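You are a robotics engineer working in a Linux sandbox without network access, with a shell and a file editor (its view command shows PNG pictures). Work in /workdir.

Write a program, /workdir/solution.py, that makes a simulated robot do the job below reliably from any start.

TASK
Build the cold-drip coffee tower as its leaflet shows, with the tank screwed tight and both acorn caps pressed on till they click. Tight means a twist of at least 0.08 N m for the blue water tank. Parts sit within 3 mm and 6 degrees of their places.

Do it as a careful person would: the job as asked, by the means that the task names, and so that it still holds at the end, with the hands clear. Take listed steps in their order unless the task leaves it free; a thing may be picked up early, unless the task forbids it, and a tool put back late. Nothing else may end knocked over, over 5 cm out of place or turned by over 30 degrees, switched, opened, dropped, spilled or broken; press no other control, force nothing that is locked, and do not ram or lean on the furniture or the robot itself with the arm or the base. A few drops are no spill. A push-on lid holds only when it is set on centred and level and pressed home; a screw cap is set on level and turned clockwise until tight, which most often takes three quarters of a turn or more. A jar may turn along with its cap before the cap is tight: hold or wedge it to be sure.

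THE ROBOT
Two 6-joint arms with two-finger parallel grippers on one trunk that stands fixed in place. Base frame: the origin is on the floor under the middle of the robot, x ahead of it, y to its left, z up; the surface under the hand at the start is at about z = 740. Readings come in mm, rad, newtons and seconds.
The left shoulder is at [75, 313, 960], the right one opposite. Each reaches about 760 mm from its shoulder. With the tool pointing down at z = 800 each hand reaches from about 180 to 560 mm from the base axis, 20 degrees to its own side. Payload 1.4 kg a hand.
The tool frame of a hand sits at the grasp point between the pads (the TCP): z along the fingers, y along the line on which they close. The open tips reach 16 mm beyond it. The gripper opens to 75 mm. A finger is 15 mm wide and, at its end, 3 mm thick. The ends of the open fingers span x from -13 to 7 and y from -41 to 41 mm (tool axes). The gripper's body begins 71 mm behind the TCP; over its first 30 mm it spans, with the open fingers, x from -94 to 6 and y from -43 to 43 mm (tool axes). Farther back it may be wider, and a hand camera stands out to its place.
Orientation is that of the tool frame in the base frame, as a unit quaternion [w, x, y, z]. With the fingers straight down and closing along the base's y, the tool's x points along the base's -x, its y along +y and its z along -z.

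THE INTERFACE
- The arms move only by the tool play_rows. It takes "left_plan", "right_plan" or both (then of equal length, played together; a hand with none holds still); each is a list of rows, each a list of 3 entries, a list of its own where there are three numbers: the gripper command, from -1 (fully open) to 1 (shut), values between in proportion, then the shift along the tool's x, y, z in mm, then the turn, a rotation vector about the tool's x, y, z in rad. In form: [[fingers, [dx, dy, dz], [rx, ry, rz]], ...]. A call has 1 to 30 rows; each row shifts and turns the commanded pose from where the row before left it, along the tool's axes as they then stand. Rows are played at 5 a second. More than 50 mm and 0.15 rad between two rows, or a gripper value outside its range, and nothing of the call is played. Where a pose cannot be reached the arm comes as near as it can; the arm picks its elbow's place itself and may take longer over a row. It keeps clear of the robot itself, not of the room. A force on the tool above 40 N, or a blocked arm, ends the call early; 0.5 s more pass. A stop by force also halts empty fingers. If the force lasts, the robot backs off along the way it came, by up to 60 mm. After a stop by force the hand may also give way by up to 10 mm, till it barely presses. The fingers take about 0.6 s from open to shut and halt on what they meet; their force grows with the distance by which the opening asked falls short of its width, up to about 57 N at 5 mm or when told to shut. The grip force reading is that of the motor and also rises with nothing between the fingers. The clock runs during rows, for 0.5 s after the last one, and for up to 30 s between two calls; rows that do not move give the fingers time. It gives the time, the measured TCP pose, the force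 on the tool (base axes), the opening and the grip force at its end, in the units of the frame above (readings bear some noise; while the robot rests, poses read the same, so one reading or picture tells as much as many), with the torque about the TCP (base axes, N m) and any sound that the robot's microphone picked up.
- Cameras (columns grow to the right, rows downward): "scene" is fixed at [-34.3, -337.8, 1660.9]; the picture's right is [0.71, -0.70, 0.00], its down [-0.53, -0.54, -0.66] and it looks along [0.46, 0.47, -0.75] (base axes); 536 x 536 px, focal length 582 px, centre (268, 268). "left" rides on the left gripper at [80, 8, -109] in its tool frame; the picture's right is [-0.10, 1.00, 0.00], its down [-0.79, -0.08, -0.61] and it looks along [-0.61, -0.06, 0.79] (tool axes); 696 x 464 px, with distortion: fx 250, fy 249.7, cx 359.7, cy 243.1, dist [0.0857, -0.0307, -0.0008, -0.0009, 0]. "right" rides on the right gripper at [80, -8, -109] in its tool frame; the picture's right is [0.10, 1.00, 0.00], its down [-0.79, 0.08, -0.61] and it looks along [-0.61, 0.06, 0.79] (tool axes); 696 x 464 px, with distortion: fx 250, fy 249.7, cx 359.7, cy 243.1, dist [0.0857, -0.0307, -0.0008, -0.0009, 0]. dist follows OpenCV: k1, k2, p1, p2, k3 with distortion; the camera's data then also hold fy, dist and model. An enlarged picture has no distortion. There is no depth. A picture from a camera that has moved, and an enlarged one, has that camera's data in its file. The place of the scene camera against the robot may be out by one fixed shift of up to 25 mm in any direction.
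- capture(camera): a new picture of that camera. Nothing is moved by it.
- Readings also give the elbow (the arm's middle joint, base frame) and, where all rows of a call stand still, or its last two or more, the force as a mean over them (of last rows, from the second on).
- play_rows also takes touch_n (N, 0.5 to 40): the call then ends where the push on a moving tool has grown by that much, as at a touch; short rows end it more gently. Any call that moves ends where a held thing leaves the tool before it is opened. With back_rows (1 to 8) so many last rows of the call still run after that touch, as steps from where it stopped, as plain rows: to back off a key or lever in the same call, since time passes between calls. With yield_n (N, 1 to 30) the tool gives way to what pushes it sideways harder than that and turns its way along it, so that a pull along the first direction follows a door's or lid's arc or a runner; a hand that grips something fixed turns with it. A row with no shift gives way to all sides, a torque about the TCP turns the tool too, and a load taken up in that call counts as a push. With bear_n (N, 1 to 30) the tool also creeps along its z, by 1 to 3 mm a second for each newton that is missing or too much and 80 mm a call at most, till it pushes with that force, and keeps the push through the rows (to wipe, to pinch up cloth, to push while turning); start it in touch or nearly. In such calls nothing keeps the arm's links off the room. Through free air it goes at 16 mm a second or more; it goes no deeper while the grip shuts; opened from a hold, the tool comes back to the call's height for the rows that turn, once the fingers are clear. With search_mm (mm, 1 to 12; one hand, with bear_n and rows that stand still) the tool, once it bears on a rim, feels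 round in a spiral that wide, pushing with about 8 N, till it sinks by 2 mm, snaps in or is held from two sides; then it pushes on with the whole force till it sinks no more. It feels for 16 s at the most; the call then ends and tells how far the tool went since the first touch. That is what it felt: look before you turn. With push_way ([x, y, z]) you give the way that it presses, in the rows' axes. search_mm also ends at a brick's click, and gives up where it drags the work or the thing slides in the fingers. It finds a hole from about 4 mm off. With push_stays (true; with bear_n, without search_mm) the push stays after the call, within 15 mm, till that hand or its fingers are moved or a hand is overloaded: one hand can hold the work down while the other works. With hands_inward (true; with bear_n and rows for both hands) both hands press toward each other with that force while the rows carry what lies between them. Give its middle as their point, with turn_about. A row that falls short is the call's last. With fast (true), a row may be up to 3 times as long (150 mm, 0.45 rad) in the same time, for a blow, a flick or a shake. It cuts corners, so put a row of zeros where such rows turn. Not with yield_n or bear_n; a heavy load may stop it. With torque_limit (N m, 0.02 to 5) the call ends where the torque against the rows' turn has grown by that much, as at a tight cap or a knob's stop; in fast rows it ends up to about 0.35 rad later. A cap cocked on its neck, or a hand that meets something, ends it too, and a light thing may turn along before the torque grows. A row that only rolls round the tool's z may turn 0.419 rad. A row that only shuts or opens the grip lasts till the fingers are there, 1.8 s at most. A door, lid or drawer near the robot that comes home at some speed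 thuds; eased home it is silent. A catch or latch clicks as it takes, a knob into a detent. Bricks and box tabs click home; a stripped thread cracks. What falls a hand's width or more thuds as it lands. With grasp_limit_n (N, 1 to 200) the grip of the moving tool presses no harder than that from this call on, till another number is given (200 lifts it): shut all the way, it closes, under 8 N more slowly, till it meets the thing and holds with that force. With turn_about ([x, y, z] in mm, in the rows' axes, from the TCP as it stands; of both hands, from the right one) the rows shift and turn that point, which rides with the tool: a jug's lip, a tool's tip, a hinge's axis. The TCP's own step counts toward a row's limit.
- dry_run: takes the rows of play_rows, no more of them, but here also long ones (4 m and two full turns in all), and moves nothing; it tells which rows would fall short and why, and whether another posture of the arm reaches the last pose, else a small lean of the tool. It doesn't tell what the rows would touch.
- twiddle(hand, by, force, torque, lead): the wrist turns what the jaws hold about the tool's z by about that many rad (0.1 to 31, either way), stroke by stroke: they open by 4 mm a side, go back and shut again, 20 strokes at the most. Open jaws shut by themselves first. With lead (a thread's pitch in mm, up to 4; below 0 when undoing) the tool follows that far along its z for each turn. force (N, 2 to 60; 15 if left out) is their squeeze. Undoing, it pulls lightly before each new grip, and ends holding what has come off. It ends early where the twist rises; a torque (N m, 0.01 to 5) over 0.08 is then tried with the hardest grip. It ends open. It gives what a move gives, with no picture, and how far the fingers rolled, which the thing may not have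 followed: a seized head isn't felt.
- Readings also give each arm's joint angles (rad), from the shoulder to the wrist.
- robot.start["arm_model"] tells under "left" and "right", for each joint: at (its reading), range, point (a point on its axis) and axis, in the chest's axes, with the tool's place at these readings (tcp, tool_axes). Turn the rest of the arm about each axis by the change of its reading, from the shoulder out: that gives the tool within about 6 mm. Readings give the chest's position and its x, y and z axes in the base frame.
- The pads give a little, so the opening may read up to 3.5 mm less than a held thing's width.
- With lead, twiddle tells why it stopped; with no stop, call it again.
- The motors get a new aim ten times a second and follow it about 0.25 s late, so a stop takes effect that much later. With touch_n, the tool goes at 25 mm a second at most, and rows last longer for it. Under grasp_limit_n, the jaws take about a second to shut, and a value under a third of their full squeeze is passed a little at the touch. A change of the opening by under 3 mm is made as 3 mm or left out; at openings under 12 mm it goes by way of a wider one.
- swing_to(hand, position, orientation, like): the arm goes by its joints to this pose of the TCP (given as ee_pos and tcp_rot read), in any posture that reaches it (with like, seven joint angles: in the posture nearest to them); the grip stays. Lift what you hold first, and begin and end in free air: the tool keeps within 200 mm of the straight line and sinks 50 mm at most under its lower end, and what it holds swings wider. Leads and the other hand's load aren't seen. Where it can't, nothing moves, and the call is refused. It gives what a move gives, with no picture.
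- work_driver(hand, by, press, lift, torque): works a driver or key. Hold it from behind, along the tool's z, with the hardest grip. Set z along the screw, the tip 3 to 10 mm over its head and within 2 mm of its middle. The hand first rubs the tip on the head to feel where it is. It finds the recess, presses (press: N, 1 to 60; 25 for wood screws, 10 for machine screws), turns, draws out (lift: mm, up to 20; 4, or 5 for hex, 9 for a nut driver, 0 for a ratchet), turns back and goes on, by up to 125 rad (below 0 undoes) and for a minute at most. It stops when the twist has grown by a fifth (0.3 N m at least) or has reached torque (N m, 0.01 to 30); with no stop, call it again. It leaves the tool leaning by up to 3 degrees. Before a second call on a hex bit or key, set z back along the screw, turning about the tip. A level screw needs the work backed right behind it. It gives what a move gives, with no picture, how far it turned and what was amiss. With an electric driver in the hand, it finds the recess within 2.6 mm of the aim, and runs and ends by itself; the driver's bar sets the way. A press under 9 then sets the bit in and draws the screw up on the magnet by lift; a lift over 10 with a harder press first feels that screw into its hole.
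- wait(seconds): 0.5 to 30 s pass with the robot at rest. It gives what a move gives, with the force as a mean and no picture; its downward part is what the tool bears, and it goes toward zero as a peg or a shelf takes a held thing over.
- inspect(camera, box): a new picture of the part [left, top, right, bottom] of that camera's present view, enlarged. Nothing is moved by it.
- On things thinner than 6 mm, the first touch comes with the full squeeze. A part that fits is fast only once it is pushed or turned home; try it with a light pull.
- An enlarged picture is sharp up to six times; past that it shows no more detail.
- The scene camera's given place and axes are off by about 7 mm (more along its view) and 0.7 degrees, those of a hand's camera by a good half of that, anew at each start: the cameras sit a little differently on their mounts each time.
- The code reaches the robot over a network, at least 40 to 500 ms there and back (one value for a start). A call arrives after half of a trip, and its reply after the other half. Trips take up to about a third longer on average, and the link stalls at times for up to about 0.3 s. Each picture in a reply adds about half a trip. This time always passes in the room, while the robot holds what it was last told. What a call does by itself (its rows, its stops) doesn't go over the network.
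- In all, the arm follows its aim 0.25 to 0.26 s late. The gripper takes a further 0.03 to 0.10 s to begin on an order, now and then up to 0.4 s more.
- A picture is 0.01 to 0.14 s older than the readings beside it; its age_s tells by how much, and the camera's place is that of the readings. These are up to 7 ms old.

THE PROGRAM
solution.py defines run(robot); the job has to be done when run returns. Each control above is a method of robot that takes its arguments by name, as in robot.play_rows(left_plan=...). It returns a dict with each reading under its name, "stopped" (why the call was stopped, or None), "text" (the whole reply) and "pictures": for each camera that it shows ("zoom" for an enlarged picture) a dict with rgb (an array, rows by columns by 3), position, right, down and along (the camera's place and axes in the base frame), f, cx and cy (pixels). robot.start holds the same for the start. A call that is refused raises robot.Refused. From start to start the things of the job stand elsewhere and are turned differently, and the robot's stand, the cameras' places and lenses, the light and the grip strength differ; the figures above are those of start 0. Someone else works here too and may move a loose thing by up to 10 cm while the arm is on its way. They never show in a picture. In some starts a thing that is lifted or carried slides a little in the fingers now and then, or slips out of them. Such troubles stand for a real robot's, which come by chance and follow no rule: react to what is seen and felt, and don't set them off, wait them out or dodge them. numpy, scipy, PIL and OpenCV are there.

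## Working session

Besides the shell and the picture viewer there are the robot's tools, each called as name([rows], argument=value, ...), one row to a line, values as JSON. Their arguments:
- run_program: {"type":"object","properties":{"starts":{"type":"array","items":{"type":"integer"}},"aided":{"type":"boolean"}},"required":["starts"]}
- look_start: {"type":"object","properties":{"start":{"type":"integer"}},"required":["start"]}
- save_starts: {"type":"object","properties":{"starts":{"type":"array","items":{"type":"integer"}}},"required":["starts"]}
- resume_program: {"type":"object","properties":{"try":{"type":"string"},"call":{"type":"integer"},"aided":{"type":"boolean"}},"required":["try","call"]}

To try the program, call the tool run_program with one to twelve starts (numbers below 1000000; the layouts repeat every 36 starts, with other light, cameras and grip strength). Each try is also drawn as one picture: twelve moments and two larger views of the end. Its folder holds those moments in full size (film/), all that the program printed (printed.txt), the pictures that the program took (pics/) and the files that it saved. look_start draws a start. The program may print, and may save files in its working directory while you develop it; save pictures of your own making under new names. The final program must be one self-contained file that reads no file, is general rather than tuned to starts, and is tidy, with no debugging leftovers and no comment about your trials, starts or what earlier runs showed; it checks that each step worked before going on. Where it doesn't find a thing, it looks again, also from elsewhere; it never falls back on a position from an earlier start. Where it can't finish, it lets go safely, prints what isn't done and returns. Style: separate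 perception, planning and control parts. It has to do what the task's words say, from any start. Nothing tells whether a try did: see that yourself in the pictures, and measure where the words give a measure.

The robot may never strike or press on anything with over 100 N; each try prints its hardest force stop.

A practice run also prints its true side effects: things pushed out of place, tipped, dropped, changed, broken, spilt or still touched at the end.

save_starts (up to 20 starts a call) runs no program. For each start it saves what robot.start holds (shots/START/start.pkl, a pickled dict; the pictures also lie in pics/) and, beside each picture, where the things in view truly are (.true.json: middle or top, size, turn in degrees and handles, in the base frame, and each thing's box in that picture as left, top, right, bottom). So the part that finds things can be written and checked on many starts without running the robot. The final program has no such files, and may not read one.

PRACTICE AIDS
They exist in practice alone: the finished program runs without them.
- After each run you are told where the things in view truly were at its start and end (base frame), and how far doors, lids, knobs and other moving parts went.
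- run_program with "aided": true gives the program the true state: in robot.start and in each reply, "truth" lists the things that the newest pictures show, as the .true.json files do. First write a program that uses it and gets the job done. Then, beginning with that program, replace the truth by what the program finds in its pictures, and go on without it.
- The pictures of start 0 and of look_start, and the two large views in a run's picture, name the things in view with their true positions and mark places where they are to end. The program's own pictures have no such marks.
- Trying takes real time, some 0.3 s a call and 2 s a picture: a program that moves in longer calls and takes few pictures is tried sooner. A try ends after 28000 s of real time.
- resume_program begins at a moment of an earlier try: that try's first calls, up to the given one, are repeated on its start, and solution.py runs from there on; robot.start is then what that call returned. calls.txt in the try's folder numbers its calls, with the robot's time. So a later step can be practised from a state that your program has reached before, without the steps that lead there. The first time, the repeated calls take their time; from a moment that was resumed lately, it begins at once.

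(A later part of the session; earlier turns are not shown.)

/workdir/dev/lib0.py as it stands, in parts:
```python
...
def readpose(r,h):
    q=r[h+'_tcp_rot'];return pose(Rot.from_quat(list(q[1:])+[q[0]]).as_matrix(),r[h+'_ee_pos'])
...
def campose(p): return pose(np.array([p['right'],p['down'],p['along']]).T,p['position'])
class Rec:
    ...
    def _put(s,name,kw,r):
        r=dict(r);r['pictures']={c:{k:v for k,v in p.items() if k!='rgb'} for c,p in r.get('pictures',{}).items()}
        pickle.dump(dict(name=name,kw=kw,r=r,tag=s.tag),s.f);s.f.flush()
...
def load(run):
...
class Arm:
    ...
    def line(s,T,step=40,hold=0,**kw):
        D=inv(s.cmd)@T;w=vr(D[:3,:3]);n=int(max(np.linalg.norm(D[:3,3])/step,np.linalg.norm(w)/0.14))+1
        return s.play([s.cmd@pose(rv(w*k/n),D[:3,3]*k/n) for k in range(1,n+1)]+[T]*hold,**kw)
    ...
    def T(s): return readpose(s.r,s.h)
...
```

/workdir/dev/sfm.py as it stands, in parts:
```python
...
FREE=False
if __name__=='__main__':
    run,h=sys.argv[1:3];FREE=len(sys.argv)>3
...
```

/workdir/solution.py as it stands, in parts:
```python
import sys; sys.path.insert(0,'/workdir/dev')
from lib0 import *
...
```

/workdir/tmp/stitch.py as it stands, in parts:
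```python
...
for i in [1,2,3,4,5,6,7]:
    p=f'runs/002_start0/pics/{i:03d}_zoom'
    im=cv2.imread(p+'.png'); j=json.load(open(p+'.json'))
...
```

View /workdir/tmp/m.png

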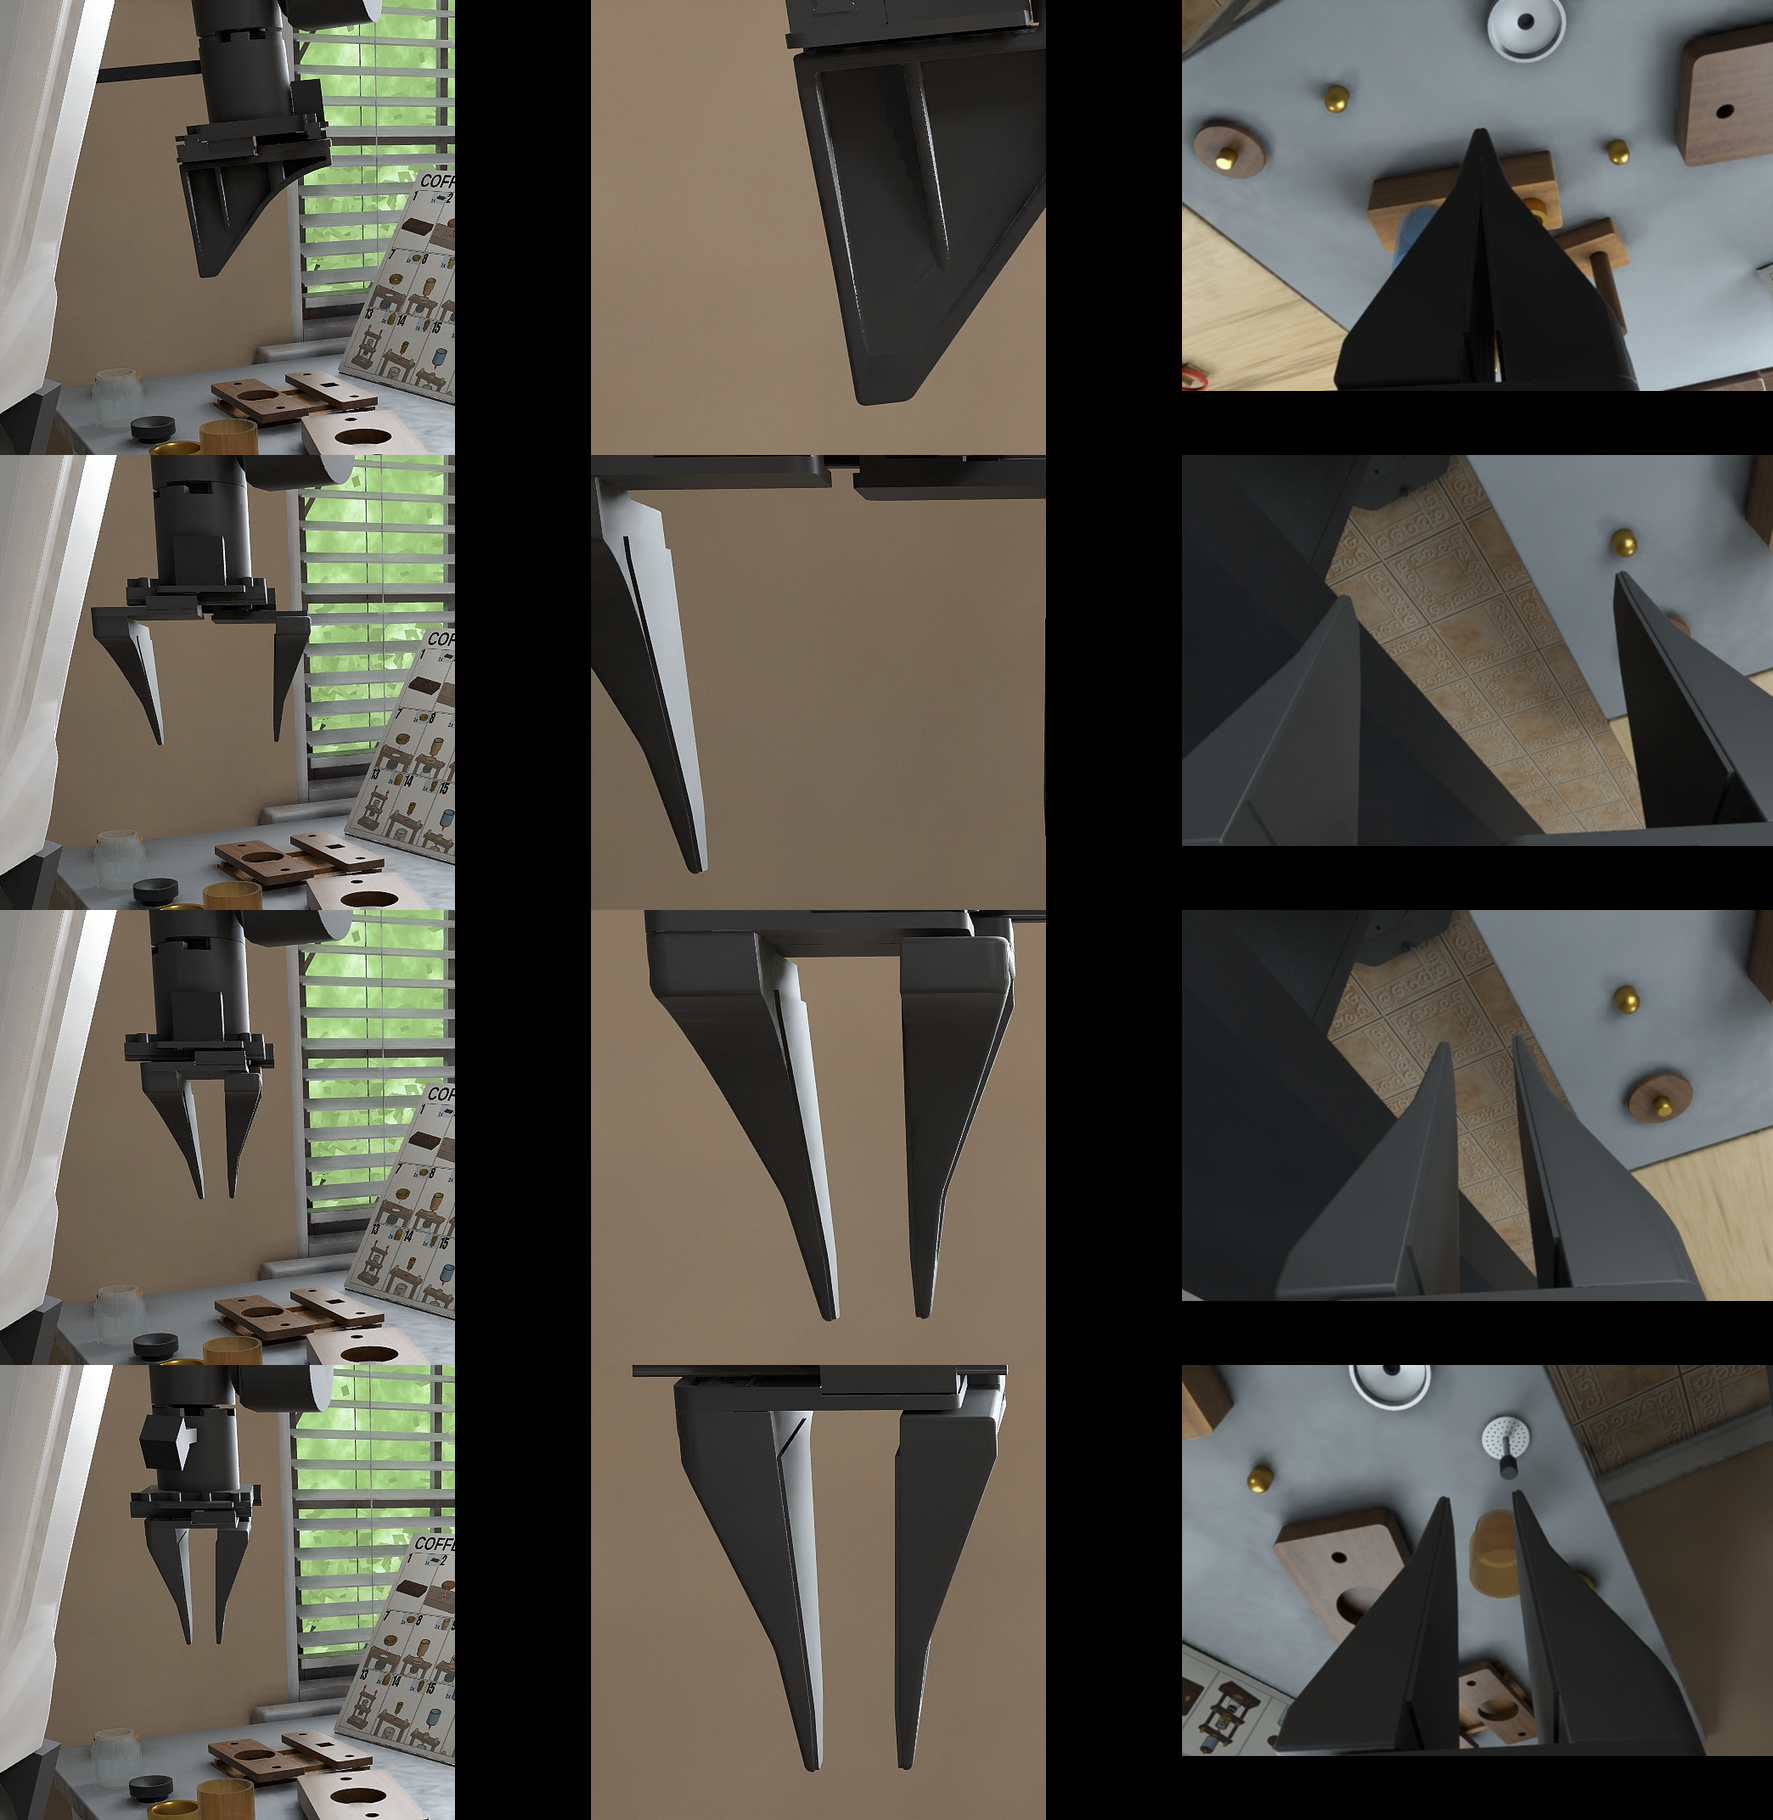

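```bash
cd /workdir && mkdir -p src
cat > src/10_geometry.py <<'EOF'
"""Builds the cold-drip coffee tower with two soft arms and their hand cameras.

The file runs from the ground up: geometry, shapes, perception, planning, control, the job.
Lengths are in mm, angles in rad, forces in N; poses are 4 x 4 matrices in the base frame.
"""
import itertools

import cv2
import numpy as np
from scipy.sparse import coo_matrix
from scipy.sparse.csgraph import connected_components
from scipy.spatial import ConvexHull
from scipy.spatial.transform import Rotation

# ======================================================================================
# Geometry and kinematics
# ======================================================================================

DEG = np.pi / 180
UP = np.array([0.0, 0.0, 1.0])
TABLE_Z = 740.0
HANDS = ("left", "right")
SIDE = {"left": 1, "right": -1}
OTHER = {"left": "right", "right": "left"}
SHOULDER = {hand: np.array([60.0, 300.0 * side, 960.0]) for hand, side in SIDE.items()}
SHOULDER_OUT, UPPER_ARM, FOREARM, FOREARM_RISE, WRIST_LINK = 20.0, 264.0, 245.0, 60.0, 74.05
WRIST_TO_TCP = np.array([44.0, 0.0, 166.3])
TOOL_AXES = np.array([[0.0, 0.0, 1.0], [0.0, 1.0, 0.0], [-1.0, 0.0, 0.0]])
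JOINT_LOW = np.array([-2.583, -1.535, 0.035, -1.535, 0.035, -2.059])
JOINT_HIGH = np.array([3.019, 2.059, 3.054, 1.535, 3.106, 2.059])
FULL_OPENING = 75.0


def rot(vector):
    return cv2.Rodrigues(np.asarray(vector, float))[0]


def rotvec(matrix):
    return Rotation.from_matrix(matrix[:3, :3]).as_rotvec()


def pose(position=(0, 0, 0), turn=(0, 0, 0)):
    """A pose from a position and a rotation vector or matrix."""
    result = np.eye(4)
    result[:3, :3] = turn if np.ndim(turn) == 2 else rot(turn)
    result[:3, 3] = position
    return result


def inverse(frame):
    return pose(-frame[:3, 3] @ frame[:3, :3], frame[:3, :3].T)


def apply(frame, points):
    return np.asarray(points) @ frame[:3, :3].T + frame[:3, 3]


def shifted(frame, shift):
    return pose(frame[:3, 3] + shift, frame[:3, :3])


def turned(frame, turn, centre):
    """The frame turned by a rotation vector about a point, both in base axes."""
    return pose(centre, turn) @ shifted(frame, -np.asarray(centre))


def blend(first, last, share):
    step = inverse(first) @ last
    return first @ pose(step[:3, 3] * share, rotvec(step) * share)


def norm(vectors):
    return np.sqrt(np.sum(np.square(vectors), axis=-1))


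def unit(vectors):
    return vectors / (norm(vectors)[..., None] + 1e-12)


def wrapped(angle, period=2 * np.pi):
    return (angle + period / 2) % period - period / 2


def yaw_of(frame):
    return np.arctan2(frame[1, 0], frame[0, 0])


def tilt_of(frame):
    return np.arccos(np.clip(frame[2, 2], -1, 1))


def adjoint(frame):
    """Maps a small shift and turn in the frame's own axes to a twist about the base origin."""
    result = np.zeros((6, 6))
    result[:3, :3] = result[3:, 3:] = frame[:3, :3]
    result[:3, 3:] = np.cross(frame[:3, 3], frame[:3, :3].T).T
    return result


def tool_pose(position, tilt, heading, roll=0.0):
    """The tool leaning by tilt from straight down toward heading; at no roll the jaws are level."""
    return pose(position, rot(heading * UP) @ rot([0, np.pi - tilt, 0]) @ rot(roll * UP))


def bearing(hand, point):
    return np.arctan2(point[1] - SHOULDER[hand][1], point[0] - SHOULDER[hand][0])


def chain(hand, joints):
    """The tool's pose, and a point and the axis of each of the six joints."""
    side = SIDE[hand]
    plane = rot(-side * joints[0] * UP)
    upper, fore, wrist = (plane @ rot([0, pitch, 0]) for pitch in np.cumsum(joints[1:4]) - np.pi / 2)
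    links = [SHOULDER[hand], plane[:, 0] * SHOULDER_OUT, upper[:, 0] * UPPER_ARM,
             fore @ [FOREARM, 0, FOREARM_RISE], wrist[:, 0] * WRIST_LINK, np.zeros(3)]
    points = np.cumsum(links, axis=0)
    tool = wrist @ rot(side * (joints[4] - np.pi / 2) * UP) @ rot([-side * joints[5], 0, 0]) @ TOOL_AXES
    axes = np.array([-side * UP, plane[:, 1], plane[:, 1], plane[:, 1], side * wrist[:, 2], -side * tool[:, 2]])
    return pose(points[5] + tool @ WRIST_TO_TCP, tool), points, axes


def forward(hand, joints):
    return chain(hand, joints)[0]


def solve_joints(hand, tools):
    """Joint angles for one tool pose or a stack of them, and how far (rad) they stay from any limit."""
    side = SIDE[hand]
    axes = tools[..., :3, :3]
    x, y, z = np.moveaxis(tools[..., :3, 3] - axes @ WRIST_TO_TCP - SHOULDER[hand], -1, 0)
    yaw = np.arctan2(y, x)
    axes = axes @ TOOL_AXES.T
    cos, sin = np.cos(yaw)[..., None], np.sin(yaw)[..., None]
    ahead = cos * axes[..., 0, :] + sin * axes[..., 1, :]
    across = cos * axes[..., 1, :] - sin * axes[..., 0, :]
    pitch = np.arctan2(-axes[..., 2, 0], ahead[..., 0]) + np.pi / 2
    out = np.hypot(x, y) - SHOULDER_OUT - WRIST_LINK * np.sin(pitch)
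    high = z - WRIST_LINK * np.cos(pitch)
    fore = np.hypot(FOREARM, FOREARM_RISE)
    stretch = (out ** 2 + high ** 2 - UPPER_ARM ** 2 - fore ** 2) / (2 * UPPER_ARM * fore)
    bend = np.arccos(np.clip(stretch, -1, 1))
    shoulder = np.arctan2(out, high) - np.arctan2(fore * np.sin(bend), UPPER_ARM + fore * np.cos(bend))
    elbow = bend + np.arctan2(FOREARM_RISE, FOREARM)
    joints = np.stack([-side * yaw, shoulder, elbow, pitch - shoulder - elbow,
                       np.pi / 2 + side * np.arcsin(np.clip(across[..., 0], -1, 1)),
                       side * np.arctan2(across[..., 2], across[..., 1])], axis=-1)
    room = np.minimum(joints - JOINT_LOW, JOINT_HIGH - joints).min(axis=-1)
    return joints, np.minimum(room, np.where(stretch < 1, bend / 4, 1 - stretch))
EOF
cat > src/20_shapes.py <<'EOF'


# ======================================================================================
# Shapes: each gives a signed distance and the edges that a camera sees on it
# ======================================================================================

def circle(radius, height, step, centre=(0, 0), start=0.0, sweep=2 * np.pi):
    """Rows of point and tangent along a level arc."""
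    count = max(int(radius * sweep / step), int(2 * sweep))
    angle = start + (np.arange(count) + 0.5) * sweep / count
    cos, sin, zero = np.cos(angle), np.sin(angle), np.zeros(count)
    return np.c_[centre[0] + radius * cos, centre[1] + radius * sin, zero + height, -sin, cos, zero]


def segment(first, last, step):
    """Rows of point and tangent along a straight line."""
    span = np.subtract(last, first)
    count = max(int(norm(span) / step), 1)
    share = (np.arange(count)[:, None] + 0.5) / count
    return np.c_[first + share * span, np.tile(unit(span), (count, 1))]


def box_distance(*excesses):
    excess = np.stack(excesses, axis=-1)
    return norm(np.maximum(excess, 0)) + np.minimum(excess.max(axis=-1), 0)


class Lathe:
    """A solid of revolution about z; the profile lists (radius, height) counter-clockwise."""
    CELL = 0.25

    def __init__(self, profile, clear=False):
        self.profile = np.array(profile, float)
        self.clear = clear
        self.radius, self.height = self.profile.max(axis=0)
        self.low = np.array([-self.radius, -self.radius, 0])
        self.high = np.array([self.radius, self.radius, self.height])
        spans = np.roll(self.profile, -1, axis=0) - self.profile
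        self.normals = unit(np.c_[spans[:, 1], -spans[:, 0]])
        grid = np.stack(np.meshgrid(np.arange(0, self.radius + 1, self.CELL),
                                    np.arange(0, self.height + 1, self.CELL), indexing="ij"), axis=-1) + 1e-6
        self.table = np.full(grid.shape[:2], np.inf)
        inside = np.zeros(grid.shape[:2], bool)
        for corner, span in zip(self.profile, spans):
            offset = grid - corner
            if corner[0] > 0 or span[0] > 0:
                share = np.clip(offset @ span / (span @ span), 0, 1)
                self.table = np.minimum(self.table, norm(offset - share[..., None] * span))
            if span[1]:
                share = offset[..., 1] / span[1]
                inside ^= (share > 0) & (share < 1) & (offset[..., 0] < share * span[0])
        self.table[inside] *= -1

    def distance(self, points):
        radius, height = np.hypot(points[..., 0], points[..., 1]), points[..., 2]
        near_radius, near_height = np.minimum(radius, self.radius), np.clip(height, 0, self.height)
        inner = self.table[np.rint(near_radius / self.CELL).astype(int), np.rint(near_height / self.CELL).astype(int)]
        outer = np.hypot(radius - near_radius, height - near_height)
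        return np.where(outer > 0, np.hypot(outer, inner), inner)

    def edges(self, eye, step):
        eye_radius, eye_angle = np.hypot(eye[0], eye[1]) + 1e-9, np.arctan2(eye[1], eye[0])
        rows = []
        for index, (radius, height) in enumerate(self.profile):
            before, after = self.normals[index - 1], self.normals[index]
            end = self.profile[(index + 1) % len(self.profile)]
            if radius > 0:
                ring = circle(radius, height, step)
                sight = np.c_[ring[:, :2] @ eye[:2] / radius - radius, eye[2] - ring[:, 2]]
                faces = (sight @ before > 0).astype(int) + (sight @ after > 0)
                rows.append(ring[(faces == 1) | ((faces == 2) & (before @ after < 0.8))])
            if after[0] > 0.05:
                cos = (radius - after[1] * (eye[2] - height) / after[0]) / eye_radius
                for angle in eye_angle + np.arccos(cos) * np.array([-1, 1]) if abs(cos) < 1 else ():
                    out = np.array([np.cos(angle), np.sin(angle), 0])
                    rows.append(segment(radius * out + height * UP, end[0] * out + end[1] * UP, step))
        return np.vstack(rows)


class Plate:
    """A board with rounded corners; holes lie along x as (x, half width, depth, is square)."""
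    clear = False

    def __init__(self, length, width, height, corner, holes=()):
        self.height, self.corner, self.holes = height, corner, holes
        self.high = np.array([length / 2, width / 2, height])
        self.low = self.high * [-1, -1, 0]
        self.radius = norm(self.high[:2])

    def distance(self, points):
        x, y, z = np.moveaxis(points, -1, 0)
        inner = self.high[:2] - self.corner
        rim = box_distance(np.abs(x) - inner[0], np.abs(y) - inner[1]) - self.corner
        result = box_distance(rim, np.abs(z - self.height / 2) - self.height / 2)
        for centre, half, depth, square in self.holes:
            wall = half - (np.maximum(np.abs(x - centre), np.abs(y)) if square else np.hypot(x - centre, y))
            result = np.maximum(result, wall if depth >= self.height else np.minimum(wall, z - self.height + depth))
        return result

    def rim(self, height, step):
        rows = []
        centres = (self.high[:2] - self.corner) * np.array([[1, 1], [-1, 1], [-1, -1], [1, -1]])
        for quarter, centre in enumerate(centres):
            angle = quarter * np.pi / 2
            out = self.corner * np.array([np.cos(angle), np.sin(angle)])
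            rows.append(circle(self.corner, height, step, centre, angle, np.pi / 2))
            rows.append(segment([*(centres[quarter - 1] + out), height], [*(centre + out), height], step))
        return np.vstack(rows)

    def top_edges(self, step):
        rows = [self.rim(self.height, 1.5 * step)]
        for centre, half, _, square in self.holes:
            if square:
                corners = [[centre + x * half, y * half, self.height] for x, y in ((1, 1), (-1, 1), (-1, -1), (1, -1))]
                rows += [segment(corners[k - 1], corners[k], step) for k in range(4)]
            else:
                rows.append(circle(half, self.height, step, (centre, 0)))
        return np.vstack(rows)

    def edges(self, eye, step):
        foot = self.rim(0.0, 3 * step)
        facing = np.sum(np.cross(foot[:, 3:], UP) * (eye - foot[:, :3]), axis=1) > 0
        return np.vstack([self.top_edges(step), foot[facing]])


class Convex:
    """The convex hull of some corners."""
    clear = False

    def __init__(self, corners):
        self.corners = np.array(corners, float)
        self.low, self.high = self.corners.min(axis=0), self.corners.max(axis=0)
        self.planes = np.unique(ConvexHull(self.corners).equations.round(6), axis=0)

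    def distance(self, points):
        return (points @ self.planes[:, :3].T + self.planes[:, 3]).max(axis=-1)


def hidden(points, eye, solids):
    """Which points are screened from the eye by any of the (shape, pose) solids."""
    result = np.zeros(len(points), bool)
    for shape, frame in solids:
        local = inverse(frame)
        start = apply(local, points)
        ray = apply(local, eye) - start
        length = norm(ray)
        ray = ray / length[:, None] + 1e-9
        bounds = np.sort([(shape.low - start) / ray, (shape.high - start) / ray], axis=0)
        at, leave = np.maximum(bounds[0].max(axis=1), 0.8), np.minimum(bounds[1].min(axis=1), length)
        live = np.nonzero((at < leave) & ~result)[0]
        while len(live):
            gap = shape.distance(start[live] + at[live, None] * ray[live])
            result[live[gap < -0.2]] = True
            at[live] += np.maximum(gap, 1.2)
            live = live[(gap >= -0.2) & (at[live] < leave[live])]
    return result
EOF
cat > build.py <<'EOF'
import glob,sys
src=''.join(open(f).read() for f in sorted(glob.glob('/workdir/src/*.py')))
open('/workdir/dev/sol.py','w').write(src)
if len(sys.argv)>1:
    open('/workdir/solution.py','w').write(src+('' if sys.argv[1]=='final' else '\n\n'+open(sys.argv[1]).read()))
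EOF
python3 build.py; cat > dev/dims.py <<'EOF'
import sys; sys.path.insert(0,'/workdir/dev')
from sol import *
import lib0, json, pickle
from scipy.optimize import least_squares
def dome(r,z,h): return [(r*np.cos(a),z+h*np.sin(a)) for a in np.radians([0,15,30,45,60,75])]+[(0,z+h)]
M={
'tower base':(lambda L,W,c,hx,hr,rr:Plate(L,W,26,c,[(-hx,hr,16,0),(hx,hr,16,0),(0,rr,18,0)]),[180,100,8,62,5.7,28.3]),
'round-hole shelf':(lambda L,W,c,hx,hr,rr:Plate(L,W,10,c,[(-hx,hr,10,0),(hx,hr,10,0),(0,rr,10,0)]),[160,58,6,62,5.7,25]),
'square-hole shelf':(lambda L,W,c,hx,hr,rr:Plate(L,W,10,c,[(-hx,hr,10,0),(hx,hr,10,0),(0,rr,10,1)]),[160,48,6,62,5.7,10]),
'cork pad':(lambda R,a,b:Lathe([(0,0),(R-a,0),(R,a),(R,9-b),(R-b,9),(0,9)]),[27.5,2,1]),
'small carafe':(lambda R,a,z1,rn,z2,ri:Lathe([(0,0),(R-a,0),(R,a),(R,z1),(rn,z2),(rn,60),(ri,60),(ri,z2),(R-3,z1),(R-3,4),(0,4)]),[27.5,2.5,42,21,55,17.7]),
'carafe funnel':(lambda R,rs,zs,rh,zh,a:Lathe([(rh,0),(rs-a,0),(rs,a),(rs,zs),(R,zs),(R,20),(rh,zh)]),[23,17,7,4.5,10,1.5]),
'brass collar':(lambda R,rs,zs,rt,ri,zi,a:Lathe([(ri,0),(rs-a,0),(rs,a),(rs,zs),(R,zs),(R,15),(rt,15),(ri,zi)]),[28,24,7,22.5,20.7,12,1.5]),
'amber brew cup':(lambda R,rs,zs,ri,a:Lathe([(0,0),(rs-a,0),(rs,a),(rs,zs),(R,zs),(R,60),(ri,60),(ri,zs+3),(rs-2,zs+3),(rs-2,4),(0,4)]),[26,20,24,22.7,2]),
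'stemmed filter':(lambda R,h,rs,zk,rk,b:Lathe([(0,0),(R-1,0),(R,1),(R,h),(rs,h),(rs,zk),(rk,zk),(rk,50-b),(rk-b,50),(0,50)]),[17.5,3,2.6,36,6,1]),
'drip dish':(lambda R,rs,zs,ri,zi,rh,zh,a:Lathe([(rh,0),(rs-a,0),(rs,a),(rs,zs),(R,zs),(R,15),(ri,15),(ri,zi),(rh,zh)]),[26,22,6,23,8,6,5,1.5]),
'tank lid':(lambda R,rs,zs,h,b,rk,c:Lathe([(0,0),(rs-1.5,0),(rs,1.5),(rs,zs),(R,zs),(R,h-b),(R-b,h),(rk,h),(rk,24-c),(rk-c,24),(0,24)]),[28,24,6,12,1.5,7,1.5]),
'two-pin post':(lambda R,z0,z1,rp,c:Lathe([(0,0),(4,0),(4,z0),(R,z0),(R,z1),(rp,z1),(rp,122-c),(rp-c,122),(0,122)]),[9,14,98,5,1.5]),
'socket post':(lambda R,z1,rp,c:Lathe([(0,16),(R,16),(R,z1),(rp,z1),(rp,105-c),(rp-c,105),(0,105)]),[9,85,5,1.5]),
'drip valve':(lambda R,z0,ri,zi:Lathe([(0,z0),(R,z0),(R,46),(ri,46),(ri,zi),(0,zi)]),[14,30,9.5,34]),
}
def proj(p,C,X):
    Y=apply(inverse(C),X);return Y[:,:2]/Y[:,2:]*p['f']+[p['cx']-.5,p['cy']-.5]
def model(shape,T,p,C,solids,step=1.2):
    E=shape.edges(apply(inverse(T),C[:3,3]),step);X=apply(T,E[:,:3])
    u=proj(p,C,X);t=unit(proj(p,C,X+E[:,3:]@T[:3,:3].T*.1)-u)
    ok=~hidden(X,C[:3,3],solids)&(u>3).all(1)&(u<np.array(p['im'].shape[1::-1])-4).all(1)
    return u[ok],np.c_[-t[:,1],t[:,0]][ok]
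def find(im,u,n,w):
    o=np.arange(-w-2,w+3.);t=np.c_[n[:,1],-n[:,0]];S=0
    for k in(-2,0,2):
        P=(u[:,None]+o[None,:,None]*n[:,None]+k*t[:,None]).astype(np.float32);S=S+cv2.remap(im,P[...,0],P[...,1],cv2.INTER_LINEAR,borderMode=cv2.BORDER_REPLICATE)/3
    g=norm(S[:,2:]-S[:,:-2])/2;a,b,c=g[:,:-2],g[:,1:-1],g[:,2:];o=o[2:-2]
    sc=((b>a)&(b>=c)&(b>2))*b**.7*np.exp(-(o/w)**2*1.5);k=sc.argmax(1);i=np.arange(len(u))
    d=o[k]+.5*(a-c)[i,k]/np.minimum((a-2*b+c)[i,k],-1e-6)
    return d,sc[i,k]>0
def coarse(im,u,n,w):
    gx=cv2.Sobel(im,-1,1,0)/8;gy=cv2.Sobel(im,-1,0,1)/8;a=(gx*gx).sum(2);b=(gy*gy).sum(2);c=(gx*gy).sum(2)
    F=cv2.GaussianBlur(np.dstack([a-b,2*c])/(a+b+25)[...,None],(0,0),1.5);F=cv2.copyMakeBorder(F,w,w,w,w,0)
    Tm=np.zeros(im.shape[:2]+(2,),np.float32);ui=np.rint(u).astype(int);np.add.at(Tm,(ui[:,1],ui[:,0]),np.c_[n[:,0]**2-n[:,1]**2,2*n[:,0]*n[:,1]])
    R=cv2.matchTemplate(F,Tm,cv2.TM_CCORR);return np.array(cv2.minMaxLoc(R)[3])-w
if __name__=='__main__':
  views={}
  for run in ['runs/004_start0','runs/004_start1']:
    L=lib0.load(run);truth=[e for e in L if e['name']=='capture'][0]['r']['truth']
    Z=[e['r']['pictures']['zoom'] for e in L if e['name']=='inspect' and e['kw']['camera']=='scene']
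    C=lib0.campose(Z[0]);C[:3,:3]=Rotation.from_matrix(C[:3,:3]).as_matrix();obs=[]
    for t,p in zip(truth,Z):
        p['im']=cv2.GaussianBlur(cv2.imread(p['file']).astype(np.float32),(0,0),.8);t['T']=pose([*t['centre'][:2],t['foot_top_z'][0]],t['yaw']*DEG*UP);f,x=M[t['name']];t['s']=f(*x)
        u,n=model(t['s'],t['T'],p,C,[(t['s'],t['T'])]);d=coarse(p['im'],u,n,130)
        obs.append(proj(p,C,[t['centre']])[0]+d)
    s=least_squares(lambda x:np.concatenate([proj(p,C@pose(x[:3],x[3:]),[t['centre']])[0]-o for t,p,o in zip(truth,Z,obs)]),np.zeros(6),loss='soft_l1',x_scale=[1,1,1,.001,.001,.001])
    print(s.x[:3],s.x[3:]/DEG,np.median(abs(s.fun)));C=C@pose(s.x[:3],s.x[3:]);np.save(run+'/scene.npy',C)
    for t,p in zip(truth,Z): views.setdefault(t['name'],[]).append((t,p,C,[(o['s'],o['T']) for o in truth if o is not t]))
  from scipy.spatial import cKDTree
  tiles=[]
  for name,V in views.items():
    f,x0=M[name];k=len(x0);x=np.r_[x0,np.zeros(4*len(V))];x0=x.copy()
    def models(x,step=1.2):
        sh=f(*x[:k]);out=[]
        for i,(t,p,C,sol) in enumerate(V):
            d=x[k+4*i:k+4*i+4];T=t['T']@pose(d[:3],d[3]/100*UP*isinstance(sh,Plate));out.append(model(sh,T,p,C,sol+[(sh,T)],step))
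        return out
    for w in [7,6,5,4,3,3,2,2]:
        m0=models(x);r=[];ok=[]
        for (u,n),v in zip(m0,V):
            d,o=find(v[1]['im'],u,n,w) if len(u) else (np.zeros(0),np.zeros(0,bool));r.append(d);ok.append(o)
        r=np.concatenate(r);ok=np.concatenate(ok);J=[]
        def offs(m1): return np.concatenate([((u1[cKDTree(u1).query(u)[1]]-u)*n).sum(1) if len(u) else np.zeros(0) for (u,n),(u1,_) in zip(m0,m1)])
        for j in range(len(x)): J.append(offs(models(x+np.eye(len(x))[j]*.05))/.05)
        J=np.array(J).T;wt=ok/(1+(r/(w/4))**2)*(abs(J).max(1)<9)
        x=x+np.linalg.solve(J.T@(J*wt[:,None])+np.eye(len(x))*3,J.T@(wt*r)+.5*(x0-x))
    print(name,dict(zip(f.__code__.co_varnames,x[:k].round(2).tolist())),'inl %.2f'%np.mean(ok&(abs(r)<1)))
    for (u,n),v in zip(models(x),V):
        if not len(u): continue
        im=cv2.imread(v[1]['file']);c=(u.min(0)+u.max(0))/2;h=np.ptp(u,axis=0).max()*.58;s=200/h
        im=cv2.warpAffine(im,np.array([[s,0,200-s*c[0]],[0,s,200-s*c[1]]]),(400,400),flags=cv2.INTER_CUBIC)
        for a in (u-c)*s+200: cv2.circle(im,(int(a[0]*16),int(a[1]*16)),12,(0,255,0),-1,cv2.LINE_AA,4)
        if name in('small carafe','carafe funnel','brass collar','amber brew cup','drip dish','tank lid'): tiles.append(im)
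  cv2.imwrite('tmp/m.png',np.vstack([np.hstack(tiles[i:i+4]) for i in range(0,12,4)]))
EOF
time python3 dev/dims.py
```

```text
[-2.816 18.664 -8.572] [0.872 0.148 0.165] 0.5521780339423685
[-7.971  0.807 -8.094] [-0.293  0.005  0.287] 0.7959733603022414
tower base {'L': 178.92, 'W': 99.44, 'c': 7.67, 'hx': 63.91, 'hr': 6.37, 'rr': 28.26} inl 0.88
cork pad {'R': 27.36, 'a': 1.58, 'b': 1.25} inl 0.80
small carafe {'R': 27.21, 'a': 2.78, 'z1': 41.91, 'rn': 20.98, 'z2': 54.09, 'ri': 18.19} inl 0.85
carafe funnel {'R': 22.93, 'rs': 16.37, 'zs': 7.96, 'rh': 4.86, 'zh': 8.03, 'a': 0.19} inl 0.93
two-pin post {'R': 8.93, 'z0': 13.98, 'z1': 97.99, 'rp': 4.96, 'c': 1.16} inl 0.89
round-hole shelf {'L': 159.52, 'W': 57.47, 'c': 4.47, 'hx': 63.92, 'hr': 5.5, 'rr': 24.52} inl 0.94
brass collar {'R': 27.95, 'rs': 23.23, 'zs': 6.96, 'rt': 22.57, 'ri': 21.45, 'zi': 11.51, 'a': 0.08} inl 0.95
amber brew cup {'R': 25.97, 'rs': 20.15, 'zs': 24.05, 'ri': 23.12, 'a': 2.0} inl 0.88
stemmed filter {'R': 17.26, 'h': 3.13, 'rs': 2.49, 'zk': 36.01, 'rk': 5.92, 'b': 0.99} inl 0.78
drip dish {'R': 25.98, 'rs': 21.6, 'zs': 5.97, 'ri': 23.36, 'zi': 6.78, 'rh': 5.86, 'zh': 7.01, 'a': 0.16} inl 0.86
socket post {'R': 8.93, 'z1': 86.07, 'rp': 4.95, 'c': 1.17} inl 0.88
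square-hole shelf {'L': 159.54, 'W': 47.56, 'c': 4.5, 'hx': 63.93, 'hr': 5.54, 'rr': 9.57} inl 0.99
drip valve {'R': 14.01, 'z0': 30.98, 'ri': 9.45, 'zi': 33.29} inl 0.91
tank lid {'R': 27.89, 'rs': 24.6, 'zs': 6.06, 'h': 11.09, 'b': 0.98, 'rk': 7.0, 'c': 1.55} inl 0.74
real	0m23.275s
user	0m22.726s
sys	0m0.427s
```

View /workdir/tmp/m.png

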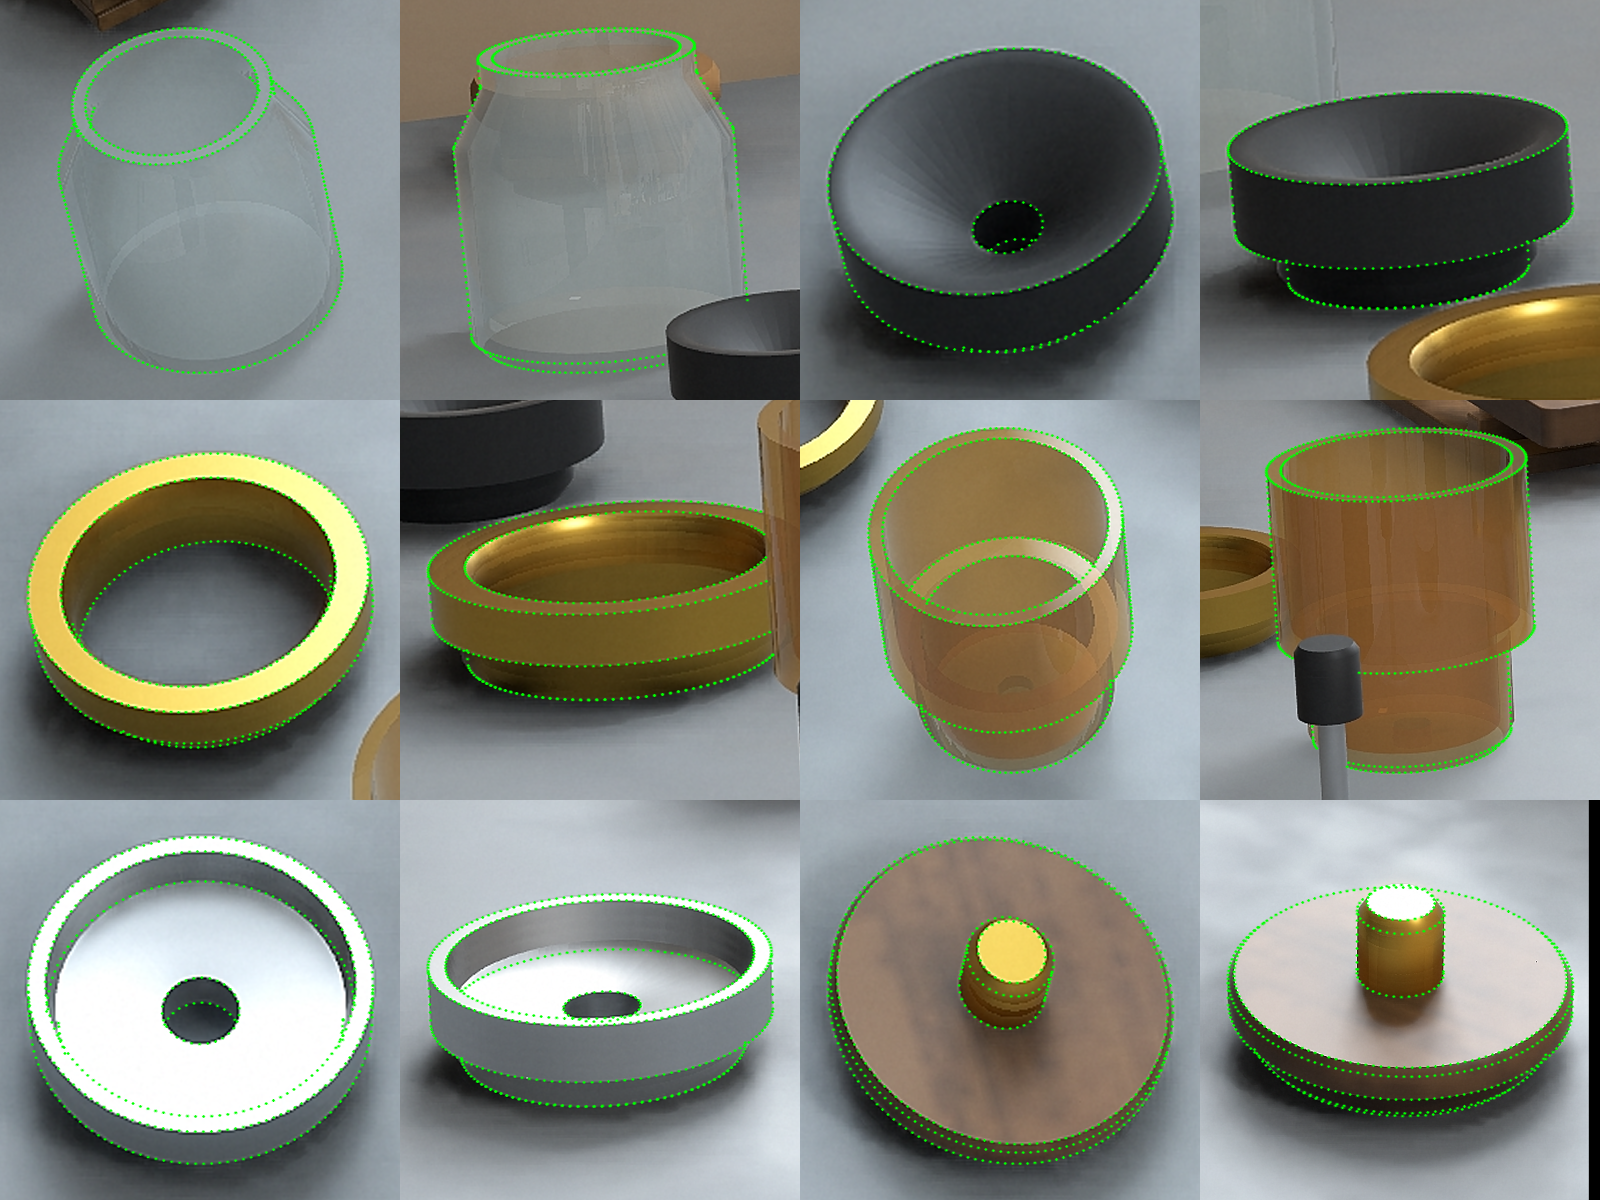

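```bash
cd /workdir && cat > tmp/t.py <<'EOF'
import sys; sys.path.insert(0,'/workdir/dev')
from dims import *
from scipy.spatial import cKDTree
def pic(f):
    p=json.load(open(f+'.json'));p['file']=f+'.png';p['im']=cv2.GaussianBlur(cv2.imread(p['file']).astype(np.float32),(0,0),.8);return p
def back(p,C,u,z):
    d=C[:3,:3]@[(u[0]+.5-p['cx'])/p['f'],(u[1]+.5-p['cy'])/p['f'],1];return C[:3,3]+d*(z-C[2,3])/d[2]
C0=np.load('runs/004_start0/scene.npy');C1=np.load('runs/004_start1/scene.npy')
P={i:pic(f'runs/002_start0/pics/{i:03d}_zoom') for i in [1,8,9,10,13,14,15]}
Q={i:pic(f'runs/004_start1/pics/{i:03d}_zoom') for i in [8,16,18]}
print('block',[back(P[13],C0,u,780) for u in [(127,39),(39,140),(434,372),(518,260)]],'tank',back(P[13],C0,(350,240),784),[back(P[13],C0,(366,149),z) for z in (830,840)])
print('rack',[back(P[14],C0,u,762) for u in [(73,163),(328,515),(420,474)]])
print('tray',[back(P[9],C0,u,740) for u in [(34,265),(226,405),(415,275)]],[back(P[9],C0,u,752) for u in [(56,255),(192,357),(240,142),(372,237)]])
print('corkstand',[back(P[8],C0,u,740) for u in [(133,230),(222,188)]])
print('cap',back(P[15],C0,(402,135),750),back(P[13],C0,(180,492),750),back(Q[18],C1,(118,225),750))
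print('recess floor',[back(P[10],C0,(275,221),z) for z in (750,754)],back(P[10],C0,(274,192),766))
ps=json.load(open('start0/pics/000_scene.json'))
print('leaflet',[back(ps,C0,u,740) for u in [(234,160),(370,236),(396,214)]],[[back(ps,C0,u,z) for u in [(275,41),(429,101)]] for z in (950,1000)],'table',[back(ps,C0,u,740) for u in [(49,216),(340,490),(160,165)]])
tiles=[]
def fit(name,f,x0,V):
    k=len(x0);x=np.r_[x0,np.zeros(4*len(V))];x0=x.copy()
    def models(x,step=1.2):
        sh=f(*x[:k]);out=[]
        for i,(T0,p,C) in enumerate(V):
            d=x[k+4*i:k+4*i+4];T=T0@pose(d[:3]*[1,1,.1],d[3]/100*UP*isinstance(sh,Plate));out.append(model(sh,T,p,C,[(sh,T)],step))
        return out
    for w in [16,14,12,10,8,7,6,5,4,3,3,2,2]:
        m0=models(x);r=[];ok=[]
        for (u,n),v in zip(m0,V):
            d,o=find(v[1]['im'],u,n,w);r.append(d);ok.append(o)
        r=np.concatenate(r);ok=np.concatenate(ok);J=[]
        def offs(m1): return np.concatenate([((u1[cKDTree(u1).query(u)[1]]-u)*n).sum(1) for (u,n),(u1,_) in zip(m0,m1)])
        for j in range(len(x)): J.append(offs(models(x+np.eye(len(x))[j]*.05))/.05)
        J=np.array(J).T;wt=ok/(1+(r/(w/4))**2)*(abs(J).max(1)<9)
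        x=x+np.linalg.solve(J.T@(J*wt[:,None])+np.eye(len(x))*3,J.T@(wt*r)+.5*(x0-x))
    print(name,dict(zip(f.__code__.co_varnames,x[:k].round(2).tolist())),'inl %.2f'%np.mean(ok&(abs(r)<1)),[apply(v[0],x[k+4*i:k+4*i+3]*[1,1,.1]) for i,v in enumerate(V)])
    for (u,n),v in zip(models(x),V):
        im=cv2.imread(v[1]['file']);c=(u.min(0)+u.max(0))/2;h=np.ptp(u,axis=0).max()*.58;s=200/h
        im=cv2.warpAffine(im,np.array([[s,0,200-s*c[0]],[0,s,200-s*c[1]]]),(400,400),flags=cv2.INTER_CUBIC)
        for a in (u-c)*s+200: cv2.circle(im,(int(a[0]*16),int(a[1]*16)),12,(0,255,0),-1,cv2.LINE_AA,4)
        tiles.append(im)
t0=back(P[13],C0,(350,240),784);d=norm(t0[:2]-[459,64]);print('valve-tank',d)
t1=np.r_[np.array([498,5])+d*np.array([np.cos(-106*DEG),np.sin(-106*DEG)]),780]
fit('tank',lambda R,H,ri,zf:Lathe([(0,0),(R,0),(R,H),(ri,H),(ri,zf),(0,zf)]),[28,56,25.5,4],[(pose([*t0[:2],780]),P[13],C0),(pose(t1),Q[18],C1),(pose(t1),Q[8],C1)])
fit('cap',lambda R,z,h,a:Lathe([(0,0),(R-a,0),(R,a)]+dome(R,z,h)),[8.5,11,8.5,.5],[(pose(back(p,C,u,750)-10*UP),p,C) for p,C,u in [(P[15],C0,(402,135)),(Q[18],C1,(118,225))]])
c=np.mean([back(P[13],C0,u,740+40) for u in [(127,39),(39,140),(434,372),(518,260)]],0)
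fit('block',lambda L,W,H,c:Plate(L,W,H,c),[155,45,40,4],[(pose(c-40*UP,-81*DEG*UP),P[13],C0)])
fit('rack',lambda L,W,H,c:Plate(L,W,H,c),[230,45,22,4],[(pose([598,-80,740],-111*DEG*UP),P[14],C0),(pose([608.5,-57,740],-88*DEG*UP),Q[16],C1)])
cv2.imwrite('tmp/m.png',np.vstack([np.hstack(tiles[i:i+4]) for i in range(0,8,4)]))
# gripper: rectified onto the tool's xz and yz planes
L=lib0.load('runs/007_start1');last=None;S=[]
for e in L:
    if 'left_ee_pos' in e['r']: last=e['r']
    if e['name']=='inspect' and e['kw']['camera']=='scene': S.append((e['r']['pictures']['zoom'],forward('left',lib0.ik('left',lib0.readpose(last,'left'))+np.radians([-.16,.7,-.2,-.4,-.72,-2.22]))))
def rect(k,ax,x0,x1,z0,z1,s,off=0):
    p,T=S[k];X,Z=np.meshgrid(np.arange(x0,x1,1/s),np.arange(z0,z1,1/s));W=np.zeros(X.shape+(3,));W[...,ax]=X;W[...,1-ax]=off;W[...,2]=Z
    u=proj(p,C1,apply(T,W.reshape(-1,3))).reshape(X.shape+(2,)).astype(np.float32);im=cv2.remap(cv2.imread(p['file']),u[...,0],u[...,1],cv2.INTER_CUBIC)
    im=(255*(im/255.)**.6).astype(np.uint8)
    g=10 if s>3 else 20
    for x in range(x0,x1,g):
        cv2.putText(im,str(x),(int((x-x0)*s),12),0,.4,(0,0,255))
        for z in range(z0,z1,g): cv2.circle(im,(int((x-x0)*s),int((z-z0)*s)),1+(x==0 or z==0),(0,0,255),-1)
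    for z in range(z0,z1,g): cv2.putText(im,str(z),(0,int((z-z0)*s)),0,.4,(0,0,255))
    return im
cv2.imwrite('tmp/m2.png',np.vstack([np.hstack([rect(0,0,-140,100,-200,40,2.5),rect(2,1,-100,100,-200,40,2.5,-44),rect(6,1,-100,100,-200,40,2.5,80)]),np.hstack([rect(1,0,-60,20,-80,30,6.4),rect(7,1,-50,40,-80,30,6.4,5),rect(5,1,-40,40,-80,30,6.4,0)])[:,:1600]]))
EOF
python3 tmp/t.py | sed 's/array//g'
```

```text
block [([482.447,  92.238, 780.   ]), ([428.187,  83.32 , 780.   ]), ([452.726, -72.489, 780.   ]), ([506.933, -64.446, 780.   ])] tank [470.564 -21.042 784.   ] [([474.149, -18.889, 830.   ]), ([467.795, -22.901, 840.   ])]
rack [([613.229,  35.117, 762.   ]), ([ 532.134, -178.375,  762.   ]), ([ 580.734, -195.866,  762.   ])]
tray [([449.528, 481.969, 740.   ]), ([454.526, 363.411, 740.   ]), ([559.456, 364.999, 740.   ])] [([453.186, 469.361, 752.   ]), ([455.404, 384.044, 752.   ]), ([553.271, 468.977, 752.   ]), ([554.049, 384.997, 752.   ])]
corkstand [([399.711, 581.181, 740.   ]), ([438.341, 576.617, 740.   ])]
cap [ 478.561 -138.283  750.   ] [375.003 -33.599 750.   ] [498.597  82.287 750.   ]
recess floor [([542.515, 240.115, 750.   ]), ([539.895, 237.507, 754.   ])] [542.661 240.915 766.   ]
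leaflet [([728.513, 560.016, 740.   ]), ([759.285, 144.875, 740.   ]), ([858.686, 147.937, 740.   ])] [[([950.351, 636.565, 950.   ]), ([997.126, 204.745, 950.   ])], [([ 879.403,  566.608, 1000.   ]), ([ 922.861,  165.412, 1000.   ])]] table [([284.519, 705.294, 740.   ]), ([ 279.879, -178.212,  740.   ]), ([582.066, 675.971, 740.   ])]
valve-tank 85.82504351577491
tank {'R': 28.06, 'H': 50.7, 'ri': 25.16, 'zf': -1.15} inl 0.87 [([473.433, -19.178, 780.02 ]), ([477.925, -72.897, 779.973]), ([477.451, -73.693, 780.267])]
cap {'R': 8.39, 'z': 11.72, 'h': 5.58, 'a': 0.67} inl 0.70 [([ 480.02 , -137.511,  740.018]), ([500.827,  85.339, 740.079])]
block {'L': 159.49, 'W': 50.98, 'H': 39.96, 'c': 3.88} inl 0.76 [([465.552,   9.594, 739.999])]
rack {'L': 229.99, 'W': 51.79, 'H': 21.95, 'c': 4.41} inl 0.86 [([597.657, -80.19 , 740.017]), ([608.22 , -56.711, 739.954])]
```

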